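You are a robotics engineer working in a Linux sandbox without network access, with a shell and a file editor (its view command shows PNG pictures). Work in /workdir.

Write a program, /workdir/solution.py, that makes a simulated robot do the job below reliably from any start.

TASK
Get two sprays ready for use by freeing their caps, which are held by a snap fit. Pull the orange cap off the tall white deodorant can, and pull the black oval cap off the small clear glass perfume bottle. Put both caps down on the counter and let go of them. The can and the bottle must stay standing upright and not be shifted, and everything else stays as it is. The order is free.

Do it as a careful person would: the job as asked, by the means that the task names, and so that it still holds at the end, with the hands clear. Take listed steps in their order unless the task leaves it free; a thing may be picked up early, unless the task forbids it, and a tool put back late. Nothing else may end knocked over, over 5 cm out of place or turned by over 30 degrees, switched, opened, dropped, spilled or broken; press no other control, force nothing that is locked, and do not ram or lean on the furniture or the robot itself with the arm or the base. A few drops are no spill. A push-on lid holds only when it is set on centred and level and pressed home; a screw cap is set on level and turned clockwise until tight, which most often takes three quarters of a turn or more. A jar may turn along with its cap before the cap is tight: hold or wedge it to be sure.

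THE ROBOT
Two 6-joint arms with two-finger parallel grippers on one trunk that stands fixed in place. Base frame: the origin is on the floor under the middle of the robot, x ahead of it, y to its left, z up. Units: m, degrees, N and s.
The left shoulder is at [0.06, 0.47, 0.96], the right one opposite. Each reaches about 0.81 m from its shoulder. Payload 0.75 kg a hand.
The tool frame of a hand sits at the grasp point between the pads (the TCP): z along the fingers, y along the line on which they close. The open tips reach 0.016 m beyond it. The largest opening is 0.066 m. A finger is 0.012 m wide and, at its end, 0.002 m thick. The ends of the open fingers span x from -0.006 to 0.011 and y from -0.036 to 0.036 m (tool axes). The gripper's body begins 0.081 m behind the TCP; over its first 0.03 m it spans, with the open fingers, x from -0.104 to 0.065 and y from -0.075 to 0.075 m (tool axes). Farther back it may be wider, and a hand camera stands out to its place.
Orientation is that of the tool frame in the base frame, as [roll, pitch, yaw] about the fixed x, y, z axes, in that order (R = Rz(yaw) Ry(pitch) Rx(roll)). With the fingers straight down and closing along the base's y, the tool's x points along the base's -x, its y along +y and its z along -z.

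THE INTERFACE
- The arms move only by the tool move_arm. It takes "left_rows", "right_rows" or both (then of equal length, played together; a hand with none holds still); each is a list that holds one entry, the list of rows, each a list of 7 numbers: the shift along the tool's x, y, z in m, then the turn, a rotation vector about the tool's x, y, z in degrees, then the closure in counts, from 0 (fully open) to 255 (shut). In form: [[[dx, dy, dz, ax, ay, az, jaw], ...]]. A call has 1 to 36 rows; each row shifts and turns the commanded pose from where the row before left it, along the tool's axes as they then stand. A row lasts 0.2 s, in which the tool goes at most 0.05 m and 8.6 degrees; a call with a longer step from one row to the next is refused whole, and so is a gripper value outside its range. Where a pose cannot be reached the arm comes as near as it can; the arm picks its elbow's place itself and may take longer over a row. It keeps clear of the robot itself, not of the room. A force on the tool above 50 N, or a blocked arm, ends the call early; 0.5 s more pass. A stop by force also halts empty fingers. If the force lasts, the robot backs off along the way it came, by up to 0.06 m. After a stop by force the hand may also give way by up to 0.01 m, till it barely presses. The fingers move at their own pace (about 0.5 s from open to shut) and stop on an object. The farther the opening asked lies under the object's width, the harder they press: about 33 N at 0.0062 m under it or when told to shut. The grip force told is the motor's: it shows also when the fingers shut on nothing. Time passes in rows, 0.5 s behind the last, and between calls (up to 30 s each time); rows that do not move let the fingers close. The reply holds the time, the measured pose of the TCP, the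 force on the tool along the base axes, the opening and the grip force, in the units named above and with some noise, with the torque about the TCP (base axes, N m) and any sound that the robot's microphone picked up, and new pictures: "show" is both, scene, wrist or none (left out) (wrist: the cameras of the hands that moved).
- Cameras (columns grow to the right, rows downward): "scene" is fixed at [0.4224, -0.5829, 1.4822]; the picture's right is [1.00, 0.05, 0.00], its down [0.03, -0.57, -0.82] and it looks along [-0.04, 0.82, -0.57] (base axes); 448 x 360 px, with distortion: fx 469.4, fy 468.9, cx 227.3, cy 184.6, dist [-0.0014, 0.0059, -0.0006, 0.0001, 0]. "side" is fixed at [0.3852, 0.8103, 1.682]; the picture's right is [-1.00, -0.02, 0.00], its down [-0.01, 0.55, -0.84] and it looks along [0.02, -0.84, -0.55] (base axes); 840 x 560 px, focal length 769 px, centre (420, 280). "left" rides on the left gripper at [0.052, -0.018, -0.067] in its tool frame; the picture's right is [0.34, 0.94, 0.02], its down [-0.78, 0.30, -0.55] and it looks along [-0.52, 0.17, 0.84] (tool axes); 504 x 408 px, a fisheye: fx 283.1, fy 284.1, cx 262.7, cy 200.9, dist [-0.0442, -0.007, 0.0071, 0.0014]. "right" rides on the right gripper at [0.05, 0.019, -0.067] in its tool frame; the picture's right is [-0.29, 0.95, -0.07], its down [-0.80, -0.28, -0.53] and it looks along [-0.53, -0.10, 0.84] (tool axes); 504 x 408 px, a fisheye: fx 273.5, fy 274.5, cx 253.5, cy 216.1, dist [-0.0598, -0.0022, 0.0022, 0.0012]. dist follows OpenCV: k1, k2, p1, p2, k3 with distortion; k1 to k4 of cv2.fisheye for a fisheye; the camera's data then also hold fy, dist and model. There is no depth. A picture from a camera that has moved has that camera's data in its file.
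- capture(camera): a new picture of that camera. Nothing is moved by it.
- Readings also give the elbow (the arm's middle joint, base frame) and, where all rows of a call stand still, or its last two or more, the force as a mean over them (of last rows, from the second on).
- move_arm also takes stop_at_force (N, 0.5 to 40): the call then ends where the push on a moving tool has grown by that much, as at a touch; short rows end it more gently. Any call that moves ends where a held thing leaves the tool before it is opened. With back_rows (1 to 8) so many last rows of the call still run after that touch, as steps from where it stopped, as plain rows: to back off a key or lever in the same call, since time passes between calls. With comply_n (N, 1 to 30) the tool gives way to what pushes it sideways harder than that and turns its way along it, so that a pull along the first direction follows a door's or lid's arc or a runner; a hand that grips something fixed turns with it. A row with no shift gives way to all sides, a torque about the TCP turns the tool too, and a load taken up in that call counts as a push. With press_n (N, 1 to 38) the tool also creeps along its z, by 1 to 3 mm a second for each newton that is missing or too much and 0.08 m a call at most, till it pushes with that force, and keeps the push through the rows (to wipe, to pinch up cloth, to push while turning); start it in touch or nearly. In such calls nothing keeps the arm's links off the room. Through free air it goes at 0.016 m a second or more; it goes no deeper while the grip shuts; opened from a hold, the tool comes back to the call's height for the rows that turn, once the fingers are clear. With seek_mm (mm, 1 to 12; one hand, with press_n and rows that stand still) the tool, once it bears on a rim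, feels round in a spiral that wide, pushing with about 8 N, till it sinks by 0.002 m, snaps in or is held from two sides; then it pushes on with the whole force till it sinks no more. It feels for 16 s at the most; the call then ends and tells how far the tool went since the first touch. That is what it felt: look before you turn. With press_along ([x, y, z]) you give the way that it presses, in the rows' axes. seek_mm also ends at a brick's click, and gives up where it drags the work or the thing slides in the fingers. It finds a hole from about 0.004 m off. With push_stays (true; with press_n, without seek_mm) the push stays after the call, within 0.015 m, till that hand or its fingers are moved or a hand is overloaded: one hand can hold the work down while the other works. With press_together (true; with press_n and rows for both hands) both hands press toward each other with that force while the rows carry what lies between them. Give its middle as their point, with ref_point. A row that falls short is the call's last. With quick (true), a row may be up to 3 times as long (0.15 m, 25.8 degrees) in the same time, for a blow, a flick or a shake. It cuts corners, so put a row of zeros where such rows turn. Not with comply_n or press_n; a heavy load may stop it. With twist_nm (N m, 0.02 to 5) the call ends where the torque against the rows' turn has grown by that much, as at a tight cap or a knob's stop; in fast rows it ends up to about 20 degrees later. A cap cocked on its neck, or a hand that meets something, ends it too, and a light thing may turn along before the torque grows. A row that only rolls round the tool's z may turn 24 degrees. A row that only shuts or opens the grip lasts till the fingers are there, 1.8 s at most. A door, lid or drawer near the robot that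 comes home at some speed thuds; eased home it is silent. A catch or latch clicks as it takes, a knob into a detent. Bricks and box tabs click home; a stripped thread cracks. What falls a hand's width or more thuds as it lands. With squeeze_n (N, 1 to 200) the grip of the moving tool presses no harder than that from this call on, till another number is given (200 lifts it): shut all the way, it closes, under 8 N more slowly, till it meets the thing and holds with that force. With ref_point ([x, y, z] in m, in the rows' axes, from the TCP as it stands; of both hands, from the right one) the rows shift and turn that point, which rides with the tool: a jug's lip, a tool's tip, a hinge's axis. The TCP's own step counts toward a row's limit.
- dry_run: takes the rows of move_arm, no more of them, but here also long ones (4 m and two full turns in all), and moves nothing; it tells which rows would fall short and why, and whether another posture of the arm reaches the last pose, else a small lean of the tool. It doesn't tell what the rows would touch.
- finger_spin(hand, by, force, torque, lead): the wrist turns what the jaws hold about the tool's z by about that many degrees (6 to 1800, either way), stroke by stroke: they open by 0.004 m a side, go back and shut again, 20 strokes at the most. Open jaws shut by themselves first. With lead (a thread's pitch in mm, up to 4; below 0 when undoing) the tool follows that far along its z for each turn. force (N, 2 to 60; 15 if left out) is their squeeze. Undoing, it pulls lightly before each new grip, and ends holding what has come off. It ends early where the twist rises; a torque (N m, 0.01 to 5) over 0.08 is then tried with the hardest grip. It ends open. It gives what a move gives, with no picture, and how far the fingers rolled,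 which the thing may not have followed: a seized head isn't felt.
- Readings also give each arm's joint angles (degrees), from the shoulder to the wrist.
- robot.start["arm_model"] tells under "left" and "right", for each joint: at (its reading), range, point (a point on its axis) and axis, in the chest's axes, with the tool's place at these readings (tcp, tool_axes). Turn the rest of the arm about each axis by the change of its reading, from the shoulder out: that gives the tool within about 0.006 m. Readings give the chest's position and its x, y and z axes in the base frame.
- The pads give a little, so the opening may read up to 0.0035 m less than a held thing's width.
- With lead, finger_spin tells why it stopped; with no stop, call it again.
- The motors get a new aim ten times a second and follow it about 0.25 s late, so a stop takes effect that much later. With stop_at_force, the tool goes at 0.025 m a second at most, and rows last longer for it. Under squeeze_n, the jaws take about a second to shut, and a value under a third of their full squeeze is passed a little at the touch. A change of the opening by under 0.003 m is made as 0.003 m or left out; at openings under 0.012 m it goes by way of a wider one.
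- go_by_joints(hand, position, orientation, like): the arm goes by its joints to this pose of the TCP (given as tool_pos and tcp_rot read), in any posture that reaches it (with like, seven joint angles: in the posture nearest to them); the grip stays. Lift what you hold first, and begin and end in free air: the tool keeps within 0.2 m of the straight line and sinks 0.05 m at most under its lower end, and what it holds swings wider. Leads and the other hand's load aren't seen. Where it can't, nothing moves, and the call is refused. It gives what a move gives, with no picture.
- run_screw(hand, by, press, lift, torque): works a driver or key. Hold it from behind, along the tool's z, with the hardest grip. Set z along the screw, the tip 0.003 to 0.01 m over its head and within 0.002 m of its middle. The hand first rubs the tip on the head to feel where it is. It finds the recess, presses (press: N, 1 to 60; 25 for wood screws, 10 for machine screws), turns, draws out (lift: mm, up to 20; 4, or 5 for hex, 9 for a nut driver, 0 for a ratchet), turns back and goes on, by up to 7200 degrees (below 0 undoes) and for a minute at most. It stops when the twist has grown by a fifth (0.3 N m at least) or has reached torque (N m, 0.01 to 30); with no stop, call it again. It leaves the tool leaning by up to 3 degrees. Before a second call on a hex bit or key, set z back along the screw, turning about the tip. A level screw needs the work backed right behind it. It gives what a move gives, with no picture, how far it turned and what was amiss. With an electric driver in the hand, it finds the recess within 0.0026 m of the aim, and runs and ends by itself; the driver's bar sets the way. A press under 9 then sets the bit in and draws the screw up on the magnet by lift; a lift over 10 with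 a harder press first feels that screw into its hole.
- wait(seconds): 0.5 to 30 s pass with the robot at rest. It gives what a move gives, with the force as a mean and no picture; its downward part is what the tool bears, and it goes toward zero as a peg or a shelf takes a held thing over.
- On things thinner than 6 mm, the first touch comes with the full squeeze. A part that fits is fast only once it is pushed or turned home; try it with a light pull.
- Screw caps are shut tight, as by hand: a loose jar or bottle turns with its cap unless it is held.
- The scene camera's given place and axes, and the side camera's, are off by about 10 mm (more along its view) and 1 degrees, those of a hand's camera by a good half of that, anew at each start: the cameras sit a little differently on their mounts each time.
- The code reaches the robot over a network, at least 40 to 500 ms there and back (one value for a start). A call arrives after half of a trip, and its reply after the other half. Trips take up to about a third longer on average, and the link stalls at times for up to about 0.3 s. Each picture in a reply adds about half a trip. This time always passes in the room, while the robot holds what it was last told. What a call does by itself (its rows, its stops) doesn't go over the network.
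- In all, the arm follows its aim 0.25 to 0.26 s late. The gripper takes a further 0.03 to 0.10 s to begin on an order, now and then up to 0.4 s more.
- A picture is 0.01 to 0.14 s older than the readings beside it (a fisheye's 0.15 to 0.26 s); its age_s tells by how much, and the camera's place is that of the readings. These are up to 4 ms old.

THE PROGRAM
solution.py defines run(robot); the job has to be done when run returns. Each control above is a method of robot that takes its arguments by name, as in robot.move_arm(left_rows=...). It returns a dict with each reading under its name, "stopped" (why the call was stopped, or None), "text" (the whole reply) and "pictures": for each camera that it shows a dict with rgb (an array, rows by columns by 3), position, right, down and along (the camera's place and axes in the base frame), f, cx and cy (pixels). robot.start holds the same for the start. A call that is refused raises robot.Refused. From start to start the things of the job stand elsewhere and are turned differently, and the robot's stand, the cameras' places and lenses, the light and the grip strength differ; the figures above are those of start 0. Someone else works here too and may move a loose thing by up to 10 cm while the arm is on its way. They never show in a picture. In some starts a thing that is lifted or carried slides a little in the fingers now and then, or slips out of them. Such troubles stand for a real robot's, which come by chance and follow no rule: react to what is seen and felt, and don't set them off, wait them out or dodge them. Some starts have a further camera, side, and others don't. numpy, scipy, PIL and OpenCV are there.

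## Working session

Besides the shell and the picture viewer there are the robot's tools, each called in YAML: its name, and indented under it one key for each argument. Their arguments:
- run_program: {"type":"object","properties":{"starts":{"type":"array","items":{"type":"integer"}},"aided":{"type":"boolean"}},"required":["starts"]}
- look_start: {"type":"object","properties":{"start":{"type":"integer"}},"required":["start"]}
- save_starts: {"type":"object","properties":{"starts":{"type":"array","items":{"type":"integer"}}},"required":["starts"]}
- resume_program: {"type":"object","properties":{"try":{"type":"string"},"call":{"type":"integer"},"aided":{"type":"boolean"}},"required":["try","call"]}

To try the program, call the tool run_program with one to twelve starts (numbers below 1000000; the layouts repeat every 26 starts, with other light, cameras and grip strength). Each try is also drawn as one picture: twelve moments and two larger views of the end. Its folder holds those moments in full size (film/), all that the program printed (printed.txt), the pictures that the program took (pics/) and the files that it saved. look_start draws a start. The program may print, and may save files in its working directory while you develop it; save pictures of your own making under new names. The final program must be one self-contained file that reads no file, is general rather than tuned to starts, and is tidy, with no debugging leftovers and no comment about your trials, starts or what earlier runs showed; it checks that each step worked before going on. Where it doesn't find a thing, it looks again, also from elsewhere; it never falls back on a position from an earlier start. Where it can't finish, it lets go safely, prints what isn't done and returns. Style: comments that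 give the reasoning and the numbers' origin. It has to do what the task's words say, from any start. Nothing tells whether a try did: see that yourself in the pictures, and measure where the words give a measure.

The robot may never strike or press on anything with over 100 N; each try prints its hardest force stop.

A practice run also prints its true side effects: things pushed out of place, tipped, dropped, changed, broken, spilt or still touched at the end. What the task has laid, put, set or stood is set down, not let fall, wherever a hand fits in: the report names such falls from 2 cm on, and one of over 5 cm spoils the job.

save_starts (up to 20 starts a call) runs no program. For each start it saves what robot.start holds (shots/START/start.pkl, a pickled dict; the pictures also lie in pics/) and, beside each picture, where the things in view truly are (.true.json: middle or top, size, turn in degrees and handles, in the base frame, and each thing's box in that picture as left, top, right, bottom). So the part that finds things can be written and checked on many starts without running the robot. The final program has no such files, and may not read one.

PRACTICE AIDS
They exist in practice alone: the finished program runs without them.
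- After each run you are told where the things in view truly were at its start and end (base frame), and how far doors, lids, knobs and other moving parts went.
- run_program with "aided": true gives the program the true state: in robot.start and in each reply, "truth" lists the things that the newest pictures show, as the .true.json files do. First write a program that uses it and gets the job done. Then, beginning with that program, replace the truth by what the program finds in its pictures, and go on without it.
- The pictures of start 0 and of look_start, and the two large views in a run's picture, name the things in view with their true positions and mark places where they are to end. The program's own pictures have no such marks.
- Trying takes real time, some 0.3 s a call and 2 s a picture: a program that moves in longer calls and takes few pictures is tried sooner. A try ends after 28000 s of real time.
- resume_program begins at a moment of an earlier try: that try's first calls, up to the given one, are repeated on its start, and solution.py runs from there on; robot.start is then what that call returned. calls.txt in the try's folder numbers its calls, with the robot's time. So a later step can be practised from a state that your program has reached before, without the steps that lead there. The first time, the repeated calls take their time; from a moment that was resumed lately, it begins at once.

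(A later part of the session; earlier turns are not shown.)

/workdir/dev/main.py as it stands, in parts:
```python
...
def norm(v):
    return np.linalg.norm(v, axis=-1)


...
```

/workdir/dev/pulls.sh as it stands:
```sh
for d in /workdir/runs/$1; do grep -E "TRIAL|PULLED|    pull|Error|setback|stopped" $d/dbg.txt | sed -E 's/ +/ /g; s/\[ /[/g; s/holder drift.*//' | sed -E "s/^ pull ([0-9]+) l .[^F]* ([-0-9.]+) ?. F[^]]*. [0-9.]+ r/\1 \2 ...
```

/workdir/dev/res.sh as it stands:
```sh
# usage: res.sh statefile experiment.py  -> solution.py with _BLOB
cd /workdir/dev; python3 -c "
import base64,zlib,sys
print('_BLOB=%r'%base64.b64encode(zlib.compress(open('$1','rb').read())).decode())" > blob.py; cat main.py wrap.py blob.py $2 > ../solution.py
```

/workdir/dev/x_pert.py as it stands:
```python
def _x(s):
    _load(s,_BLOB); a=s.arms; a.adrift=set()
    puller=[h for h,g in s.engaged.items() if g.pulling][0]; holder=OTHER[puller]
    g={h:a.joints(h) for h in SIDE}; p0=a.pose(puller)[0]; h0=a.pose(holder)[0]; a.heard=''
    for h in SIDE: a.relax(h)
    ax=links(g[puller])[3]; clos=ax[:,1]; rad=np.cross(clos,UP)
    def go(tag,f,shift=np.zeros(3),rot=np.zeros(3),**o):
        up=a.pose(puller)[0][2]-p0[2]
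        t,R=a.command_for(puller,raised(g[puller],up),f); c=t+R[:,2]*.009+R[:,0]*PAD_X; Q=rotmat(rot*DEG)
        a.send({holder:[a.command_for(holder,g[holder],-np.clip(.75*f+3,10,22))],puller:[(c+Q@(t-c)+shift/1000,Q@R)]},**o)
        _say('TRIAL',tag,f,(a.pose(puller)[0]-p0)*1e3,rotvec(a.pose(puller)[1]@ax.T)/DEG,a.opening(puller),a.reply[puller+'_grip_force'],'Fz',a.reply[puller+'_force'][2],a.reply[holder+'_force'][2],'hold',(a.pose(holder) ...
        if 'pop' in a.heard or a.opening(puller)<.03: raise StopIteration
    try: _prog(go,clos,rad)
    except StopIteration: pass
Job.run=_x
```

```bash
cd /workdir/dev && sh pulls.sh '029*'
```

```text
TRIAL tiltR0 6 [0.1 0. 0. ] [-0.1 0. 0.1] 0.0372 28.7 Fz -9.7 7.9 hold [0. 0. 0.] 
TRIAL tiltR-3 6 [4.2 0.3 1.6] [-2.5 0.9 0.4] 0.037 28.0 Fz 6.8 8.1 hold [1.1 -0.3 0.4] 
TRIAL tiltR0 6 [1.2 -0.7 1.4] [-0.8 0. 0.7] 0.037 27.9 Fz -4.7 9.3 hold [0.7 -0.2 0.2] 
TRIAL tiltR3 6 [-2.5 -0.2 1.4] [1.8 -1.2 0.6] 0.037 27.9 Fz -19.4 7.7 hold [-0.7 0.4 0.2] 
TRIAL tiltR0 9 [0.8 -0.3 2.5] [-0.1 -0.4 0.1] 0.0367 27.1 Fz -2.2 8.8 hold [0.2 -0.3 0. ] 
TRIAL tiltR-3 9 [4. 0.1 4.3] [-2.8 0.6 0.5] 0.0365 27.1 Fz 4.8 9.0 hold [0.8 -0.5 0.2] 
TRIAL tiltR0 9 [0.8 -0.6 3.9] [-1.3 -0.2 0.8] 0.0364 26.1 Fz -8.9 7.9 hold [0.5 -0.3 0.1] 
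TRIAL tiltR3 9 [-2.8 -0.2 4. ] [1.3 -1.4 0.5] 0.0362 26.3 Fz -19.4 7.9 hold [-1.7 0.9 0.1] 
TRIAL tiltR0 12 [-0.4 0.4 5. ] [-0.4 -0.5 0.4] 0.0361 25.9 Fz -8.3 10.2 hold [-1.2 0.6 0. ] 
TRIAL tiltR-3 12 [3.8 0.2 7. ] [-3.3 0.3 0.6] 0.0359 25.2 Fz 3.2 9.7 hold [0. -0.1 0.2] 
TRIAL tiltR0 12 [0.3 -0.2 6.3] [-1.4 -0.5 0.9] 0.0358 24.0 Fz -13.8 9.9 hold [-0.5 0.3 -0.1] 
TRIAL tiltR3 12 [-2.8 0.3 6.5] [1.1 -1.8 0.6] 0.0358 24.3 Fz -22.8 10.5 hold [-1.8 1.1 -0.2] 
TRIAL tiltR0 15 [0.8 -0.5 8.3] [-1. -1.1 0.2] 0.0353 28.9 Fz -4.9 12.0 hold [-1.1 0.4 0.1] 
TRIAL tiltR-3 15 [4.2 -0.2 9.6] [-3.6 0.1 0.3] 0.035 29.2 Fz 0.2 12.6 hold [0. 0. -0.1] 
TRIAL tiltR0 15 [1. -1.2 9.2] [-1.9 -0.9 0.7] 0.0349 28.6 Fz -12.3 12.4 hold [-0.4 0. -0.3] 
TRIAL tiltR3 15 [-2.5 0. 8.9] [0.8 -1.9 0.4] 0.0347 27.8 Fz -23.3 12.7 hold [-1.5 0.5 -0.3] 
TRIAL tiltR0 18 [0.5 -0.5 10.4] [-1.4 -1.2 0.7] 0.0344 26.6 Fz -7.2 14.6 hold [-0.4 -0.2 -0.2] 
TRIAL tiltR-3 18 [2.6 -0.3 12.2] [-4. -0.1 0.9] 0.034 25.5 Fz -1.1 14.8 hold [-0.1 -0.4 -0.1] 
TRIAL tiltR0 18 [1. -0.6 12.1] [-2.4 -1.2 0.7] 0.0338 25.4 Fz -14.7 14.1 hold [-0.4 -0.3 -0.2] 
TRIAL tiltR3 18 [-0.1 -0.4 24.3] [-0.4 -4.2 0.3] 0.0334 29.3 Fz -1.4 13.8 hold [-1.6 0.4 -0.6] pop
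```

```bash
cd /workdir/dev; cat > v.py <<'EOF'
def _prog(go,clos,rad):
    for f in (9,15,18): go('ramp',f)
    for k in (4,8,12,16,20): go(f'clos{k}',18,shift=k*clos)
    go('back',18)
    for k in (-4,-8,-12,-16,-20): go(f'clos{k}',18,shift=k*clos)
EOF
sh res.sh ../runs/026_start9/state88.pkl "x_pert.py v.py"
```

```text
(no output)
```

resume_program:
  try: "026_start9"
  call: 88

```text
start 9: the program ran to its end; ended at 207 s after 13 calls; force stops 0; side effects: deodorant is still touched; deodorant/cap is still touched; picture: runs/030_start9/film.png
truly, at the start (base frame, m): deodorant can middle [0.373, 0.188, 0.955], turned -163.0 degrees; small perfume bottle middle [0.44, -0.059, 0.892], turned -77.0 degrees; deodorant cap middle [0.373, 0.188, 1.057], turned -163.0 degrees; black perfume cap middle [0.44, -0.059, 0.939], turned -77.0 degrees; nail brush middle [0.586, 0.236, 0.877], turned -128.0 degrees
truly, at the end (base frame, m): deodorant can middle [0.372, 0.186, 0.955], turned -163.0 degrees; small perfume bottle middle [0.441, -0.06, 0.892], turned -78.0 degrees; deodorant cap middle [0.369, 0.175, 1.069], turned -167.0 degrees; black perfume cap middle [0.374, 0.009, 0.883], turned -56.0 degrees; nail brush middle [0.586, 0.236, 0.877], turned -128.0 degrees; small perfume button middle [0.441, -0.06, 0.93], slid to -0.0 (shut 0.0, open 0.003); hairbrush middle [0.619, 0.031, 0.88], turned -95.0 degrees; hair dryer middle [0.763, 0.22, 0.889], turned -152.0 degrees; comb middle [0.744, -0.015, 0.862], turned -98.0 degrees
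truly, parts that move: small perfume button slides from 0 (shut) to 3 (open) mm: -0 at the start, -0 to -0 on the way, -0 at the end
```

```bash
cd /workdir/dev && sh pulls.sh '030*'; cat > v.py <<'EOF'
def _prog(go,clos,rad):
    for f in (9,15,18): go('ramp',f)
    for k in (2,4,6,8,10,12,14): go(f'tilt{k}',18,rot=k*rad)
EOF
sh res.sh ../runs/026_start9/state88.pkl "x_pert.py v.py"
```

```text
TRIAL ramp 9 [0.3 0.2 0.2] [-0.3 0.1 -0. ] 0.0372 28.6 Fz -12.7 9.2 hold [0.1 0. 0. ] 
TRIAL ramp 15 [0.5 0.4 1.2] [-0.3 0.1 0.2] 0.0372 28.6 Fz -23.7 13.3 hold [-1.1 0.2 0.7] 
TRIAL ramp 18 [0.7 0.2 1.4] [-0.4 0. 0.2] 0.0371 28.5 Fz -23.1 14.1 hold [-1.1 0.3 0.7] 
TRIAL clos4 18 [1.9 0. 1.5] [-0.6 -0.1 0.2] 0.0371 28.9 Fz -8.8 14.6 hold [-0.9 0.2 0.7] 
TRIAL clos8 18 [3.7 1.6 1.8] [-0.8 0. 0.2] 0.037 28.6 Fz -7.1 14.3 hold [-0.9 0.2 0.4] 
TRIAL clos12 18 [5.3 2.1 2. ] [-1.2 0.1 0.1] 0.037 29.2 Fz -0.6 14.3 hold [-0.6 0. 0.5] 
TRIAL clos16 18 [6.4 4.2 2.7] [-1.5 0. 0. ] 0.037 29.2 Fz -1.5 15.1 hold [-0.2 0.3 0.6] 
TRIAL clos20 18 [7.6 7. 3. ] [-1.9 0.1 0.2] 0.037 28.5 Fz -1.4 13.9 hold [-0.4 0.5 0.6] 
TRIAL back 18 [0.8 1.6 2.8] [-0.8 -0.3 0.6] 0.0368 27.6 Fz -24.9 14.3 hold [-0.8 0.3 0. ] 
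TRIAL clos-4 18 [-0.5 -0.4 4.8] [-0.9 -0.4 1. ] 0.0362 26.1 Fz -23.1 13.6 hold [-0.5 0.2 0. ] 
TRIAL clos-8 18 [-2.1 -3. 6.6] [-1.1 -0.5 1. ] 0.0359 24.7 Fz -23.0 14.7 hold [0. 0.1 0. ] 
TRIAL clos-12 18 [-3.3 -5.8 9.9] [-1. -0.9 0.9] 0.035 29.4 Fz -14.8 14.1 hold [0.1 -0.1 0. ] 
TRIAL clos-16 18 [-5. -12.1 20.6] [-2.2 -2.4 0.6] 0.035 29.0 Fz -8.3 13.3 hold [0.1 -0.3 -0.8] pop
```

resume_program:
  try: "026_start9"
  call: 88

```text
start 9: the program ran to its end; ended at 195 s after 5 calls; force stops 0; side effects: deodorant is still touched; deodorant/cap is still touched; picture: runs/031_start9/film.png
truly, at the start (base frame, m): deodorant can middle [0.373, 0.188, 0.955], turned -163.0 degrees; small perfume bottle middle [0.44, -0.059, 0.892], turned -77.0 degrees; deodorant cap middle [0.373, 0.188, 1.057], turned -163.0 degrees; black perfume cap middle [0.44, -0.059, 0.939], turned -77.0 degrees; nail brush middle [0.586, 0.236, 0.877], turned -128.0 degrees
truly, at the end (base frame, m): deodorant can middle [0.371, 0.189, 0.955], turned -163.0 degrees; small perfume bottle middle [0.441, -0.06, 0.892], turned -78.0 degrees; deodorant cap middle [0.376, 0.186, 1.069], turned -163.0 degrees; black perfume cap middle [0.374, 0.009, 0.883], turned -56.0 degrees; nail brush middle [0.586, 0.236, 0.877], turned -128.0 degrees; small perfume button middle [0.441, -0.06, 0.93], slid to -0.0 (shut 0.0, open 0.003); hairbrush middle [0.619, 0.031, 0.88], turned -95.0 degrees; hair dryer middle [0.763, 0.22, 0.889], turned -152.0 degrees; comb middle [0.744, -0.015, 0.862], turned -98.0 degrees
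truly, parts that move: small perfume button slides from 0 (shut) to 3 (open) mm: -0 at the start, -0 to -0 on the way, -0 at the end
```

```bash
cd /workdir/dev && sh pulls.sh '031*'
```

```text
TRIAL ramp 9 [0.3 0.2 0.2] [-0.3 0.1 -0. ] 0.0372 28.6 Fz -12.7 9.2 hold [0.1 0. 0. ] 
TRIAL ramp 15 [0.5 0.4 1.2] [-0.3 0.1 0.2] 0.0372 28.6 Fz -23.7 13.3 hold [-1.1 0.2 0.7] 
TRIAL ramp 18 [0.7 0.2 1.4] [-0.4 0. 0.2] 0.0371 28.5 Fz -23.1 14.1 hold [-1.1 0.3 0.7] 
TRIAL tilt2 18 [-0.3 -0.4 2.3] [0.9 -0.9 0.6] 0.037 28.3 Fz -17.8 13.6 hold [-1.3 0.5 0.9] 
TRIAL tilt4 18 [1.9 -1.9 12.7] [1.5 -3.2 0.3] 0.037 27.7 Fz -9.5 14.0 hold [-1.5 0.5 -0.4] pop
```

```bash
cd /workdir/dev && cat > v.py <<'EOF'
def _prog(go,clos,rad):
    for f in (9,15): go('ramp',f)
    for k in (2,4,6,8,10,12,14): go(f'tilt{-k}',15,rot=-k*rad)
EOF
sh res.sh ../runs/026_start9/state88.pkl "x_pert.py v.py"
```

```text
(no output)
```

resume_program:
  try: "026_start9"
  call: 88

```text
start 9: the program ran to its end; ended at 201 s after 9 calls; force stops 0; side effects: deodorant is still touched; deodorant/cap is still touched; picture: runs/032_start9/film.png
truly, at the start (base frame, m): deodorant can middle [0.373, 0.188, 0.955], turned -163.0 degrees; small perfume bottle middle [0.44, -0.059, 0.892], turned -77.0 degrees; deodorant cap middle [0.373, 0.188, 1.057], turned -163.0 degrees; black perfume cap middle [0.44, -0.059, 0.939], turned -77.0 degrees; nail brush middle [0.586, 0.236, 0.877], turned -128.0 degrees
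truly, at the end (base frame, m): deodorant can middle [0.374, 0.188, 0.956], turned -163.0 degrees; small perfume bottle middle [0.441, -0.06, 0.892], turned -78.0 degrees; deodorant cap middle [0.377, 0.19, 1.058], turned -165.0 degrees; black perfume cap middle [0.374, 0.009, 0.883], turned -56.0 degrees; nail brush middle [0.586, 0.236, 0.877], turned -128.0 degrees; small perfume button middle [0.441, -0.06, 0.93], slid to -0.0 (shut 0.0, open 0.003); hairbrush middle [0.619, 0.031, 0.88], turned -95.0 degrees; hair dryer middle [0.763, 0.22, 0.889], turned -152.0 degrees; comb middle [0.744, -0.015, 0.862], turned -98.0 degrees
truly, parts that move: small perfume button slides from 0 (shut) to 3 (open) mm: -0 at the start, -0 to -0 on the way, -0 at the end
```

```bash
cd /workdir/dev && sh pulls.sh '032*'; sh res.sh ../runs/019_start1055/state90.pkl "x_pert.py v.py"
```

```text
TRIAL ramp 9 [0.1 0.1 0.1] [-0.1 0. 0.1] 0.0372 28.7 Fz -8.8 8.8 hold [0. 0. 0.] 
TRIAL ramp 15 [0.4 0. 0.4] [-0.4 0. -0. ] 0.0372 28.4 Fz -14.1 11.8 hold [-0.4 0. 0. ] 
TRIAL tilt-2 15 [3.5 -0.8 1.7] [-2. 0.4 0.5] 0.037 28.2 Fz -5.3 11.8 hold [0.4 -0.5 0.2] 
TRIAL tilt-4 15 [4.9 0. 2.6] [-3.6 1.1 0.5] 0.037 28.4 Fz -0.9 11.7 hold [0.6 -0.8 0.3] 
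TRIAL tilt-6 15 [5.6 0.7 3.6] [-5.2 2. 0.5] 0.037 28.2 Fz -1.6 12.8 hold [0.6 -0.9 0.3] 
TRIAL tilt-8 15 [6.2 2. 4.7] [-7.5 2.6 0.8] 0.037 28.4 Fz -0.9 11.5 hold [0.4 -0.8 0.3] 
TRIAL tilt-10 15 [6.7 3. 5.7] [-9.1 3.3 0.6] 0.0372 28.6 Fz 0.4 12.9 hold [0.3 -0.7 0.3] 
TRIAL tilt-12 15 [7.9 4.3 6.3] [-10.7 3.7 0.8] 0.0374 29.7 Fz 0.8 12.2 hold [0.2 -0.7 0.3] 
TRIAL tilt-14 15 [8.4 5.6 7.3] [-12.8 4.4 1.1] 0.0377 30.0 Fz 0.7 13.2 hold [-0.1 -0.7 0.3] 
```

resume_program:
  try: "019_start1055"
  call: 90

```text
start 1055: the program ran to its end; ended at 197 s after 5 calls; force stops 0; side effects: deodorant is still touched; deodorant/cap is still touched; picture: runs/033_start1055/film.png
truly, at the start (base frame, m): deodorant can middle [0.432, -0.012, 0.951], turned -176.0 degrees; small perfume bottle middle [0.434, -0.094, 0.887], turned -85.0 degrees; deodorant cap middle [0.432, -0.012, 1.053], turned -176.0 degrees; black perfume cap middle [0.434, -0.094, 0.934], turned -85.0 degrees; nail brush middle [0.579, 0.23, 0.873], turned -91.0 degrees; hairbrush middle [0.579, -0.012, 0.876], turned -51.0 degrees
truly, at the end (base frame, m): deodorant can middle [0.431, -0.011, 0.951], turned -177.0 degrees; small perfume bottle middle [0.436, -0.093, 0.887], turned -85.0 degrees; deodorant cap middle [0.434, -0.012, 1.069], turned -172.0 degrees; small perfume button middle [0.436, -0.093, 0.926], slid to -0.0 (shut 0.0, open 0.003); black perfume cap middle [0.354, -0.057, 0.879], turned -79.0 degrees; hairbrush middle [0.579, -0.012, 0.876], turned -51.0 degrees; comb middle [0.706, -0.021, 0.858], turned -73.0 degrees; nail brush middle [0.579, 0.23, 0.873], turned -91.0 degrees; yellow sponge middle [0.612, -0.238, 0.869]; lid middle [0.758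, -0.215, 0.904], turned -49.0 degrees; clay mask jar middle [0.758, -0.215, 0.881], turned -49.0 degrees; top vanity drawer middle [0.566, 0.32, 0.74], slid to 0.0 (shut 0.0, open 0.575); hair dryer middle [0.752, 0.234, 0.885], turned -150.0 degrees; green brush head middle [0.872, -0.001, 1.055], turned -88.0 degrees; electric toothbrush middle [0.874, -0.001, 0.95], turned -88.0 degrees; toothbrush charger middle [0.874, -0.001, 0.871], turned -88.0 degrees
truly, parts that move: small perfume button slides from 0 (shut) to 3 (open) mm: -0 at the start, -0 to -0 on the way, -0 at the end; top vanity drawer slides from 0 (shut) to 575 (open) mm: 0 at the start, 0 to 0 on the way, 0 at the end
```

```bash
cd /workdir/dev && sh pulls.sh '033*'
```

```text
TRIAL ramp 9 [-0.2 0.2 0.5] [0.1 0.1 -0.3] 0.0354 31.2 Fz -13.6 8.8 hold [0. 0. 0.1] 
TRIAL ramp 15 [0.6 1. 1.4] [0.5 -0.1 -0.3] 0.0352 30.4 Fz -9.6 11.5 hold [0.2 0.3 0.1] 
TRIAL tilt-2 15 [-0.7 1.2 2.8] [-0.7 -1.3 -0.3] 0.0347 28.3 Fz -14.7 12.7 hold [-0.1 0.5 0. ] 
TRIAL tilt-4 15 [-1.1 1.4 3.6] [-1.7 -2.6 0.1] 0.0345 28.0 Fz -14.1 13.0 hold [-0.1 0.5 0. ] 
TRIAL tilt-6 15 [0.6 0.9 19.1] [-2. -5.7 0.2] 0.0345 27.8 Fz -7.6 12.0 hold [-0.1 0.4 -0.2] pop
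```

```bash
cd /workdir/dev && cat > v.py <<'EOF'
def _prog(go,clos,rad):
    for f in range(9,46,3): k=-min(12,max(0,f-15)*2/3); go(f'tilt{k}',f,rot=k*rad)
EOF
sh res.sh ../runs/026_start9/state88.pkl "x_pert.py v.py"
```

```text
(no output)
```

resume_program:
  try: "026_start9"
  call: 88

```text
start 9: the program ran to its end; ended at 201 s after 9 calls; force stops 0; side effects: deodorant is still touched; deodorant/cap is still touched; picture: runs/034_start9/film.png
truly, at the start (base frame, m): deodorant can middle [0.373, 0.188, 0.955], turned -163.0 degrees; small perfume bottle middle [0.44, -0.059, 0.892], turned -77.0 degrees; deodorant cap middle [0.373, 0.188, 1.057], turned -163.0 degrees; black perfume cap middle [0.44, -0.059, 0.939], turned -77.0 degrees; nail brush middle [0.586, 0.236, 0.877], turned -128.0 degrees
truly, at the end (base frame, m): deodorant can middle [0.371, 0.187, 0.955], turned -164.0 degrees; small perfume bottle middle [0.441, -0.06, 0.892], turned -78.0 degrees; deodorant cap middle [0.373, 0.183, 1.084], turned -174.0 degrees; black perfume cap middle [0.374, 0.009, 0.883], turned -56.0 degrees; nail brush middle [0.586, 0.236, 0.877], turned -128.0 degrees; small perfume button middle [0.441, -0.06, 0.93], slid to -0.0 (shut 0.0, open 0.003); hairbrush middle [0.619, 0.031, 0.88], turned -95.0 degrees; hair dryer middle [0.763, 0.22, 0.889], turned -152.0 degrees; comb middle [0.744, -0.015, 0.862], turned -98.0 degrees
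truly, parts that move: small perfume button slides from 0 (shut) to 3 (open) mm: -0 at the start, -0 to -0 on the way, -0 at the end
```

```bash
cd /workdir/dev && sh pulls.sh '034*'; sh res.sh ../runs/026_start9/state149.pkl "x_pert.py v.py"
```

```text
TRIAL tilt-0.0 9 [0.1 0.1 0.1] [-0.1 0. 0.1] 0.0372 28.7 Fz -8.8 8.8 hold [0. 0. 0.] 
TRIAL tilt-0.0 12 [0.2 0.3 0.3] [-0.3 0.2 0.2] 0.0372 28.4 Fz -18.1 9.9 hold [0. 0.1 0.1] 
TRIAL tilt-0.0 15 [0.3 0.2 0.4] [-0.3 0.2 0.2] 0.0372 28.5 Fz -15.4 11.5 hold [-0.4 0.1 0.1] 
TRIAL tilt-2.0 18 [3.8 -1.1 1.7] [-2.1 0.4 0.5] 0.037 28.5 Fz -6.3 13.5 hold [0.6 -0.6 0.3] 
TRIAL tilt-4.0 21 [5.2 -1.3 2.9] [-3.7 1.2 0.5] 0.037 27.6 Fz -4.8 16.7 hold [1. -1.4 0.4] 
TRIAL tilt-6.0 24 [6.4 -0.3 4.1] [-5.9 1.7 0.9] 0.037 28.9 Fz -4.8 17.9 hold [0.9 -1.3 0.3] 
TRIAL tilt-8.0 27 [6.7 1.1 5.4] [-7.6 2.6 0.9] 0.0371 28.1 Fz -12.4 20.6 hold [1. -1.1 0.2] 
TRIAL tilt-10.0 30 [7.9 2.3 9.4] [-9.5 2.9 1.3] 0.0366 27.2 Fz -6.7 20.9 hold [1.1 -1.1 0.2] 
TRIAL tilt-12 33 [1.6 1.1 39.9] [-15.4 1. 1.3] 0.0343 29.4 Fz 0.7 19.9 hold [-0.6 -0.5 -1.1] pop
```

resume_program:
  try: "026_start9"
  call: 149

```text
start 9: the program ran to its end; ended at 325 s after 8 calls; force stops 0; side effects: deodorant is still touched; deodorant/cap is still touched; picture: runs/035_start9/film.png
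truly, at the start (base frame, m): deodorant can middle [0.373, 0.188, 0.955], turned -163.0 degrees; small perfume bottle middle [0.44, -0.059, 0.892], turned -77.0 degrees; deodorant cap middle [0.373, 0.188, 1.057], turned -163.0 degrees; black perfume cap middle [0.44, -0.059, 0.939], turned -77.0 degrees; nail brush middle [0.586, 0.236, 0.877], turned -128.0 degrees
truly, at the end (base frame, m): deodorant can middle [0.372, 0.189, 0.955], turned -164.0 degrees; small perfume bottle middle [0.441, -0.06, 0.892], turned -78.0 degrees; deodorant cap middle [0.371, 0.185, 1.084], turned -173.0 degrees; black perfume cap middle [0.374, 0.009, 0.883], turned -56.0 degrees; nail brush middle [0.586, 0.236, 0.877], turned -128.0 degrees; small perfume button middle [0.441, -0.06, 0.93], slid to -0.0 (shut 0.0, open 0.003); hairbrush middle [0.619, 0.031, 0.88], turned -95.0 degrees; hair dryer middle [0.763, 0.22, 0.889], turned -152.0 degrees; comb middle [0.744, -0.015, 0.862], turned -98.0 degrees
truly, parts that move: small perfume button slides from 0 (shut) to 3 (open) mm: -0 at the start, -0 to -0 on the way, -0 at the end
```

```bash
cd /workdir/dev && sh pulls.sh '035*'
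```

```text
TRIAL tilt-0.0 9 [0.1 -0.1 0.3] [-0.1 -0.1 -0. ] 0.0368 28.6 Fz -2.7 8.2 hold [0.1 0. 0. ] 
TRIAL tilt-0.0 12 [0.1 -0.2 0.4] [0. -0.1 0.1] 0.0368 29.3 Fz -11.6 10.3 hold [0.1 -0.1 0.1] 
TRIAL tilt-0.0 15 [-0.1 -0.4 0.4] [-0.1 -0.1 -0.1] 0.0368 28.6 Fz -19.5 12.4 hold [-0.2 -0.1 0.1] 
TRIAL tilt-2.0 18 [1.6 -0.6 1.6] [-1.6 0.5 0.1] 0.0366 28.8 Fz -11.0 14.8 hold [0.2 -0.4 0.1] 
TRIAL tilt-4.0 21 [4.1 -1.2 3. ] [-3.8 1. 0.4] 0.0364 27.0 Fz -3.7 16.4 hold [0.9 -0.8 0.3] 
TRIAL tilt-6.0 24 [5.9 -0.6 4. ] [-5.5 1.8 0.6] 0.0362 27.3 Fz -6.9 17.4 hold [1.4 -1. 0.3] 
TRIAL tilt-8.0 27 [6.9 0.1 5.8] [-7.4 2.3 0.5] 0.0362 26.7 Fz -7.1 20.0 hold [1.4 -1. 0.3] 
TRIAL tilt-10.0 30 [1.7 -1. 32.5] [-12.4 0.5 0.5] 0.036 26.6 Fz 0.0 21.1 hold [0.2 -0.5 -0.2] pop
```

```bash
cd /workdir/dev; ls ../runs/018_start1055; cat ../runs/018_start1055/printed.txt; grep -n -B3 -A6 "left the tool" ../runs/018_start1055/dbg.txt | cut -c1-220; grep -l "left the tool" ../runs/*/dbg.txt; grep -h "heard" ../runs/*/dbg.txt | sed -E 's/.*heard/heard/' | sort | uniq -c
```

```text
calls.txt
dbg.txt
film
film.png
log.pkl
pics
printed.txt
solution.py
state12.pkl
state27.pkl
state32.pkl
state60.pkl
state66.pkl
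state76.pkl
Setback: the left arm was stopped in row 19 (left hand): the held thing left the tool; the commanded pose is now the measured one.
Setback: the cap of the perfume bottle has slipped out of the fingers.
Not done: the cap of the perfume bottle is off, but was not put on the counter.
26-    pull 33 l [0.1 0.  0.2] F[ -9.  25. -13.] 0.0292 r [ 0.2 -0.1  0. ] F[-0.  1.  8.] 0.0216
27-    pull 34 l [ 3.2 -1.4 14.5] F[ 1. -1. -7.] 0.0292 r [ 0.2 -0.6 -0.5] F[ 2.  1. 10.] 0.0216
28-    pull 35 l [ 4.  -3.2 23.1] F[-7. 20. -2.] 0.0292 r [ 0.6 -0.2 -0.2] F[ 3. -1.  2.] 0.0214
29:   !! 37 heard: thud | stopped in row 19 (left hand): the held thing left the tool; the commanded pose is now the measured one
30:  setback in put_down the left arm was stopped in row 19 (left hand): the held thing left the tool; the commanded pose is now the measured one
31-  setback in put_down the cap of the perfume bottle has slipped out of the fingers
32-#40 opening right 0.037 0.0366
33-plan deodorant can hold left head -118 pitch 18 h 0.07 short 0.0 so 0 w 46.0 | pull right head 46 pitch 56 h 0.192 short 0.009 so 0 w 37.0 gaps 37 50 52 4s
34-    cap deod right match 0.83 seen [ 428.3  -18.5 1053.9] 0 ok -> [429.2 -18.  857.5] 0
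35-    cap deod right match 0.74 seen [ 428.7  -17.6 1053.5] 0 ok -> [429.  -18.  857.5] 0
36-    cap deod left match 0.91 seen [ 428.7  -17.6 1053.7] 0 ok -> [428.8 -17.5 856.5] 0
../runs/012_start7/dbg.txt
../runs/018_start1055/dbg.txt
../runs/019_start1055/dbg.txt
../runs/026_start9/dbg.txt
     65 heard: pop
      3 heard: pop | stops so far: 1, the hardest at 50 N
      1 heard: pop | stops so far: 1, the hardest at 50 N | stopped in row 3 (left hand): the force on the tool passed its limit at 50 N (the readings are from after the stop); the commanded pose is now the measured one
      1 heard: pop | stops so far: 2, the hardest at 50 N
      1 heard: thud | stopped in row 19 (left hand): the held thing left the tool; the commanded pose is now the measured one
```

```bash
cd /workdir && ls shots | tr '\n' ' '; python3 - <<'EOF'
import json,glob,numpy as np,os
rows=[]
for d in sorted(glob.glob('/workdir/shots/*'),key=lambda d:(int(os.path.basename(d))%26,int(os.path.basename(d)))):
    T={}
    for f in glob.glob(d+'/pics/*.true.json'):
        j=json.load(open(f)); j=j if isinstance(j,list) else j.get('things',j)
        for t in j: T[t['name']]=t
    n=int(os.path.basename(d)); s=f"{n%26:2d} {n:4d}"
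    for k,h in (('deodorant can',0.0),('small perfume bottle',.053)):
        if k in T:
            c=np.array(T[k]['centre'])+[0,0,h]; s+=f"  {k[:5]} {c[0]:.3f} {c[1]:.3f} yaw {T[k].get('yaw')} far {max(np.linalg.norm(c-[.06,y,.96]) for y in (.47,-.47)):.3f}"
    print(s)
EOF
```

```text
0 1 10 11 12 13 14 15 16 17 18 19 2 20 21 22 23 24 25 26 27 28 29 3 30 31 32 33 34 35 4 5 6 7 8 9  0    0  deodo 0.528 -0.005 yaw -147.0 far 0.667  small 0.504 -0.120 yaw -80.0 far 0.739
 0   26  deodo 0.528 -0.005 yaw -147.0 far 0.667  small 0.504 -0.120 yaw -80.0 far 0.739
 1    1  deodo 0.396 0.055 yaw 173.0 far 0.623  small 0.435 -0.217 yaw -90.0 far 0.783
 1   27  deodo 0.396 0.055 yaw 173.0 far 0.623  small 0.435 -0.217 yaw -90.0 far 0.783
 2    2  deodo 0.368 0.006 yaw -83.0 far 0.567  small 0.463 -0.147 yaw -86.0 far 0.737
 2   28  deodo 0.368 0.006 yaw -83.0 far 0.567  small 0.463 -0.147 yaw -86.0 far 0.737
 3    3  deodo 0.588 0.135 yaw -55.0 far 0.803  small 0.526 -0.128 yaw -87.0 far 0.758
 3   29  deodo 0.588 0.135 yaw -55.0 far 0.803  small 0.526 -0.128 yaw -87.0 far 0.758
 4    4  deodo 0.396 0.100 yaw 1.0 far 0.662  small 0.467 -0.119 yaw -77.0 far 0.716
 4   30  deodo 0.396 0.100 yaw 1.0 far 0.662  small 0.467 -0.119 yaw -77.0 far 0.716
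 5    5  deodo 0.456 0.146 yaw 153.0 far 0.732  small 0.466 -0.186 yaw -103.0 far 0.772
 5   31  deodo 0.456 0.146 yaw 153.0 far 0.732  small 0.466 -0.186 yaw -103.0 far 0.772
 6    6  deodo 0.347 0.103 yaw 171.0 far 0.641  small 0.480 -0.094 yaw -91.0 far 0.704
 6   32  deodo 0.347 0.103 yaw 171.0 far 0.641  small 0.480 -0.094 yaw -91.0 far 0.704
 7    7  deodo 0.349 0.050 yaw -149.0 far 0.595  small 0.461 -0.136 yaw -92.0 far 0.727
 7   33  deodo 0.349 0.050 yaw -149.0 far 0.595  small 0.461 -0.136 yaw -92.0 far 0.727
 8    8  deodo 0.389 -0.004 yaw 67.0 far 0.577  small 0.458 -0.192 yaw -97.0 far 0.772
 8   34  deodo 0.389 -0.004 yaw 67.0 far 0.577  small 0.458 -0.192 yaw -97.0 far 0.772
 9    9  deodo 0.373 0.188 yaw -163.0 far 0.729  small 0.440 -0.059 yaw -77.0 far 0.652
 9   35  deodo 0.373 0.188 yaw -163.0 far 0.729  small 0.440 -0.059 yaw -77.0 far 0.652
10   10  deodo 0.477 -0.009 yaw 6.0 far 0.635  small 0.437 -0.124 yaw -108.0 far 0.704
11   11  deodo 0.540 0.008 yaw 76.0 far 0.677  small 0.461 -0.129 yaw -75.0 far 0.721
12   12  deodo 0.484 0.258 yaw -142.0 far 0.842  small 0.428 -0.111 yaw -83.0 far 0.688
13   13  deodo 0.386 -0.021 yaw -89.0 far 0.590  small 0.458 -0.171 yaw -84.0 far 0.755
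14   14  deodo 0.524 0.121 yaw 163.0 far 0.751  small 0.477 -0.178 yaw -85.0 far 0.771
15   15  deodo 0.432 -0.012 yaw -176.0 far 0.609  small 0.434 -0.094 yaw -85.0 far 0.677
16   16  deodo 0.389 0.108 yaw 67.0 far 0.665  small 0.511 -0.193 yaw -87.0 far 0.802
17   17  deodo 0.462 0.112 yaw 71.0 far 0.707  small 0.517 -0.190 yaw -86.0 far 0.803
18   18  deodo 0.495 -0.021 yaw -60.0 far 0.656  small 0.505 -0.087 yaw -103.0 far 0.713
19   19  deodo 0.375 0.106 yaw -56.0 far 0.657  small 0.426 -0.230 yaw -84.0 far 0.790
20   20  deodo 0.455 -0.097 yaw 72.0 far 0.691  small 0.468 -0.177 yaw -85.0 far 0.765
21   21  deodo 0.466 0.114 yaw -36.0 far 0.711  small 0.461 -0.148 yaw -84.0 far 0.737
22   22  deodo 0.402 0.022 yaw 134.0 far 0.599  small 0.432 -0.162 yaw -85.0 far 0.734
23   23  deodo 0.528 0.152 yaw 49.0 far 0.778  small 0.491 -0.118 yaw -110.0 far 0.729
24   24  deodo 0.530 0.124 yaw 146.0 far 0.757  small 0.473 -0.114 yaw -106.0 far 0.715
25   25  deodo 0.455 0.070 yaw 46.0 far 0.669  small 0.488 -0.071 yaw -74.0 far 0.690
```

```bash
cd /workdir/dev && grep took ../runs/026_start19/dbg.txt | cut -c1-100; cat > v.py <<'EOF'
def _prog(go,clos,rad):
    go('down',-6)
    for k in (3,6,9,12,15,18,21,24): go(f'tilt{k}',-6,rot=-k*rad)
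EOF
sh res.sh ../runs/026_start19/state$(grep took ../runs/026_start19/dbg.txt | tail -1 | sed -E 's/#([0-9]+).*/\1/').pkl "x_pert.py v.py"
```

```text
#35 took right head 0 pitch 34 h 0.033 short 0.004 so 0 w 23.0 0.0215 32.1 [([0.426, -0.23, 0.896], 
#43 took left head -166 pitch 12 h 0.085 short 0.004 so 1 w 18.5 0.0166 28.9 [([0.426, -0.23, 0.896]
#80 took left head -134 pitch 18 h 0.07 short 0.0 so 0 w 46.0 0.0436 31.8 [([0.375, 0.106, 0.96], -5
#86 took right head 60 pitch 52 h 0.192 short 0.009 so 0 w 37.0 0.0361 32.5 [([0.375, 0.105, 0.96], 
```

resume_program:
  try: "026_start19"
  call: 86

```text
start 19: the program ran to its end; ended at 195 s after 9 calls; force stops 0; side effects: deodorant is still touched; deodorant/cap is still touched; picture: runs/036_start19/film.png
truly, at the start (base frame, m): deodorant can middle [0.375, 0.106, 0.96], turned -56.0 degrees; small perfume bottle middle [0.426, -0.23, 0.896], turned -84.0 degrees; black perfume cap middle [0.426, -0.23, 0.943], turned -84.0 degrees; deodorant cap middle [0.375, 0.106, 1.062], turned -56.0 degrees; hairbrush middle [0.619, -0.172, 0.885], turned -98.0 degrees
truly, at the end (base frame, m): deodorant can middle [0.372, 0.106, 0.961], turned -57.0 degrees; small perfume bottle middle [0.426, -0.23, 0.896], turned -84.0 degrees; deodorant cap middle [0.361, 0.111, 1.063], turned -56.0 degrees; black perfume cap middle [0.37, -0.167, 0.874], turned 71.0 degrees; nail brush middle [0.65, 0.127, 0.882], turned -56.0 degrees; top vanity drawer middle [0.602, 0.185, 0.749], slid to 0.0 (shut 0.0, open 0.575); hairbrush middle [0.619, -0.172, 0.885], turned -98.0 degrees; second vanity drawer middle [0.602, 0.185, 0.613], slid to 0.0 (shut 0.0, open 0.575); comb middle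 [0.706, -0.155, 0.867], turned -83.0 degrees; dryer switch middle [0.809, 0.138, 0.908], slid to -0.0 (shut 0.0, open 0.016); hair dryer cord middle [0.763, 0.311, 0.879]; hair dryer middle [0.781, 0.086, 0.894], turned -154.0 degrees
truly, parts that move: mirror light button slides from 0 (shut) to 3 (open) mm: -0 at the start, -0 to -0 on the way, -0 at the end; make-up mirror head turns from 0 (shut) to 45 (open) degrees: 0 at the start, 0 to 0 on the way, 0 at the end; left vanity cupboard door turns from 0 (shut) to 108 (open) degrees: 0 at the start, 0 to 0 on the way, 0 at the end; top vanity drawer slides from 0 (shut) to 575 (open) mm: 0 at the start, 0 to 0 on the way, 0 at the end; dryer switch slides from 0 (shut) to 16 (open) mm: -0 at the start, -0 to -0 on the way, -0 at the end; second vanity drawer slides from 0 (shut) to 575 (open) mm: 0 at the start, 0 to 0 on the way, 0 at the end
```

```bash
cd /workdir/dev && sh pulls.sh '036*'
```

```text
TRIAL down -6 [0. 0. 0.] [0.1 0. 0. ] 0.0361 32.3 Fz -0.1 10.0 hold [0. 0. -0.1] 
TRIAL tilt3 -6 [-1.7 1.2 0.4] [-0.8 -1.7 -0.9] 0.036 32.0 Fz 2.9 9.8 hold [-0.1 0. 0. ] 
TRIAL tilt6 -6 [-3.5 1.2 0.7] [-2.3 -3.6 -0.9] 0.0359 31.4 Fz -6.1 9.8 hold [-0.2 -0.5 0.2] 
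TRIAL tilt9 -6 [-5.5 1.7 1.4] [-3.5 -5.7 -1.1] 0.0357 30.8 Fz 10.9 9.4 hold [-0.1 -0.4 0.4] 
TRIAL tilt12 -6 [-7.7 3. 1.6] [-4.5 -7.6 -1.4] 0.0359 30.7 Fz 6.2 9.8 hold [-0.1 -0.4 0.7] 
TRIAL tilt15 -6 [-8.8 4.1 1.9] [-5.8 -10.5 -1.4] 0.0365 33.2 Fz 0.2 9.3 hold [0.1 -0.2 0.7] 
TRIAL tilt18 -6 [-10.8 4.9 2.3] [-6.8 -12.8 -1.4] 0.0369 33.1 Fz 14.8 9.2 hold [0.1 -0.2 0.7] 
TRIAL tilt21 -6 [-15.3 6.4 2.4] [-8.2 -14.9 -1.3] 0.0371 33.3 Fz 8.1 9.0 hold [0.1 -0.2 0.8] 
TRIAL tilt24 -6 [-17. 7.7 2.1] [-9.1 -17.2 -1.2] 0.0377 33.3 Fz -9.9 8.7 hold [0.5 0.1 0.8] 
```

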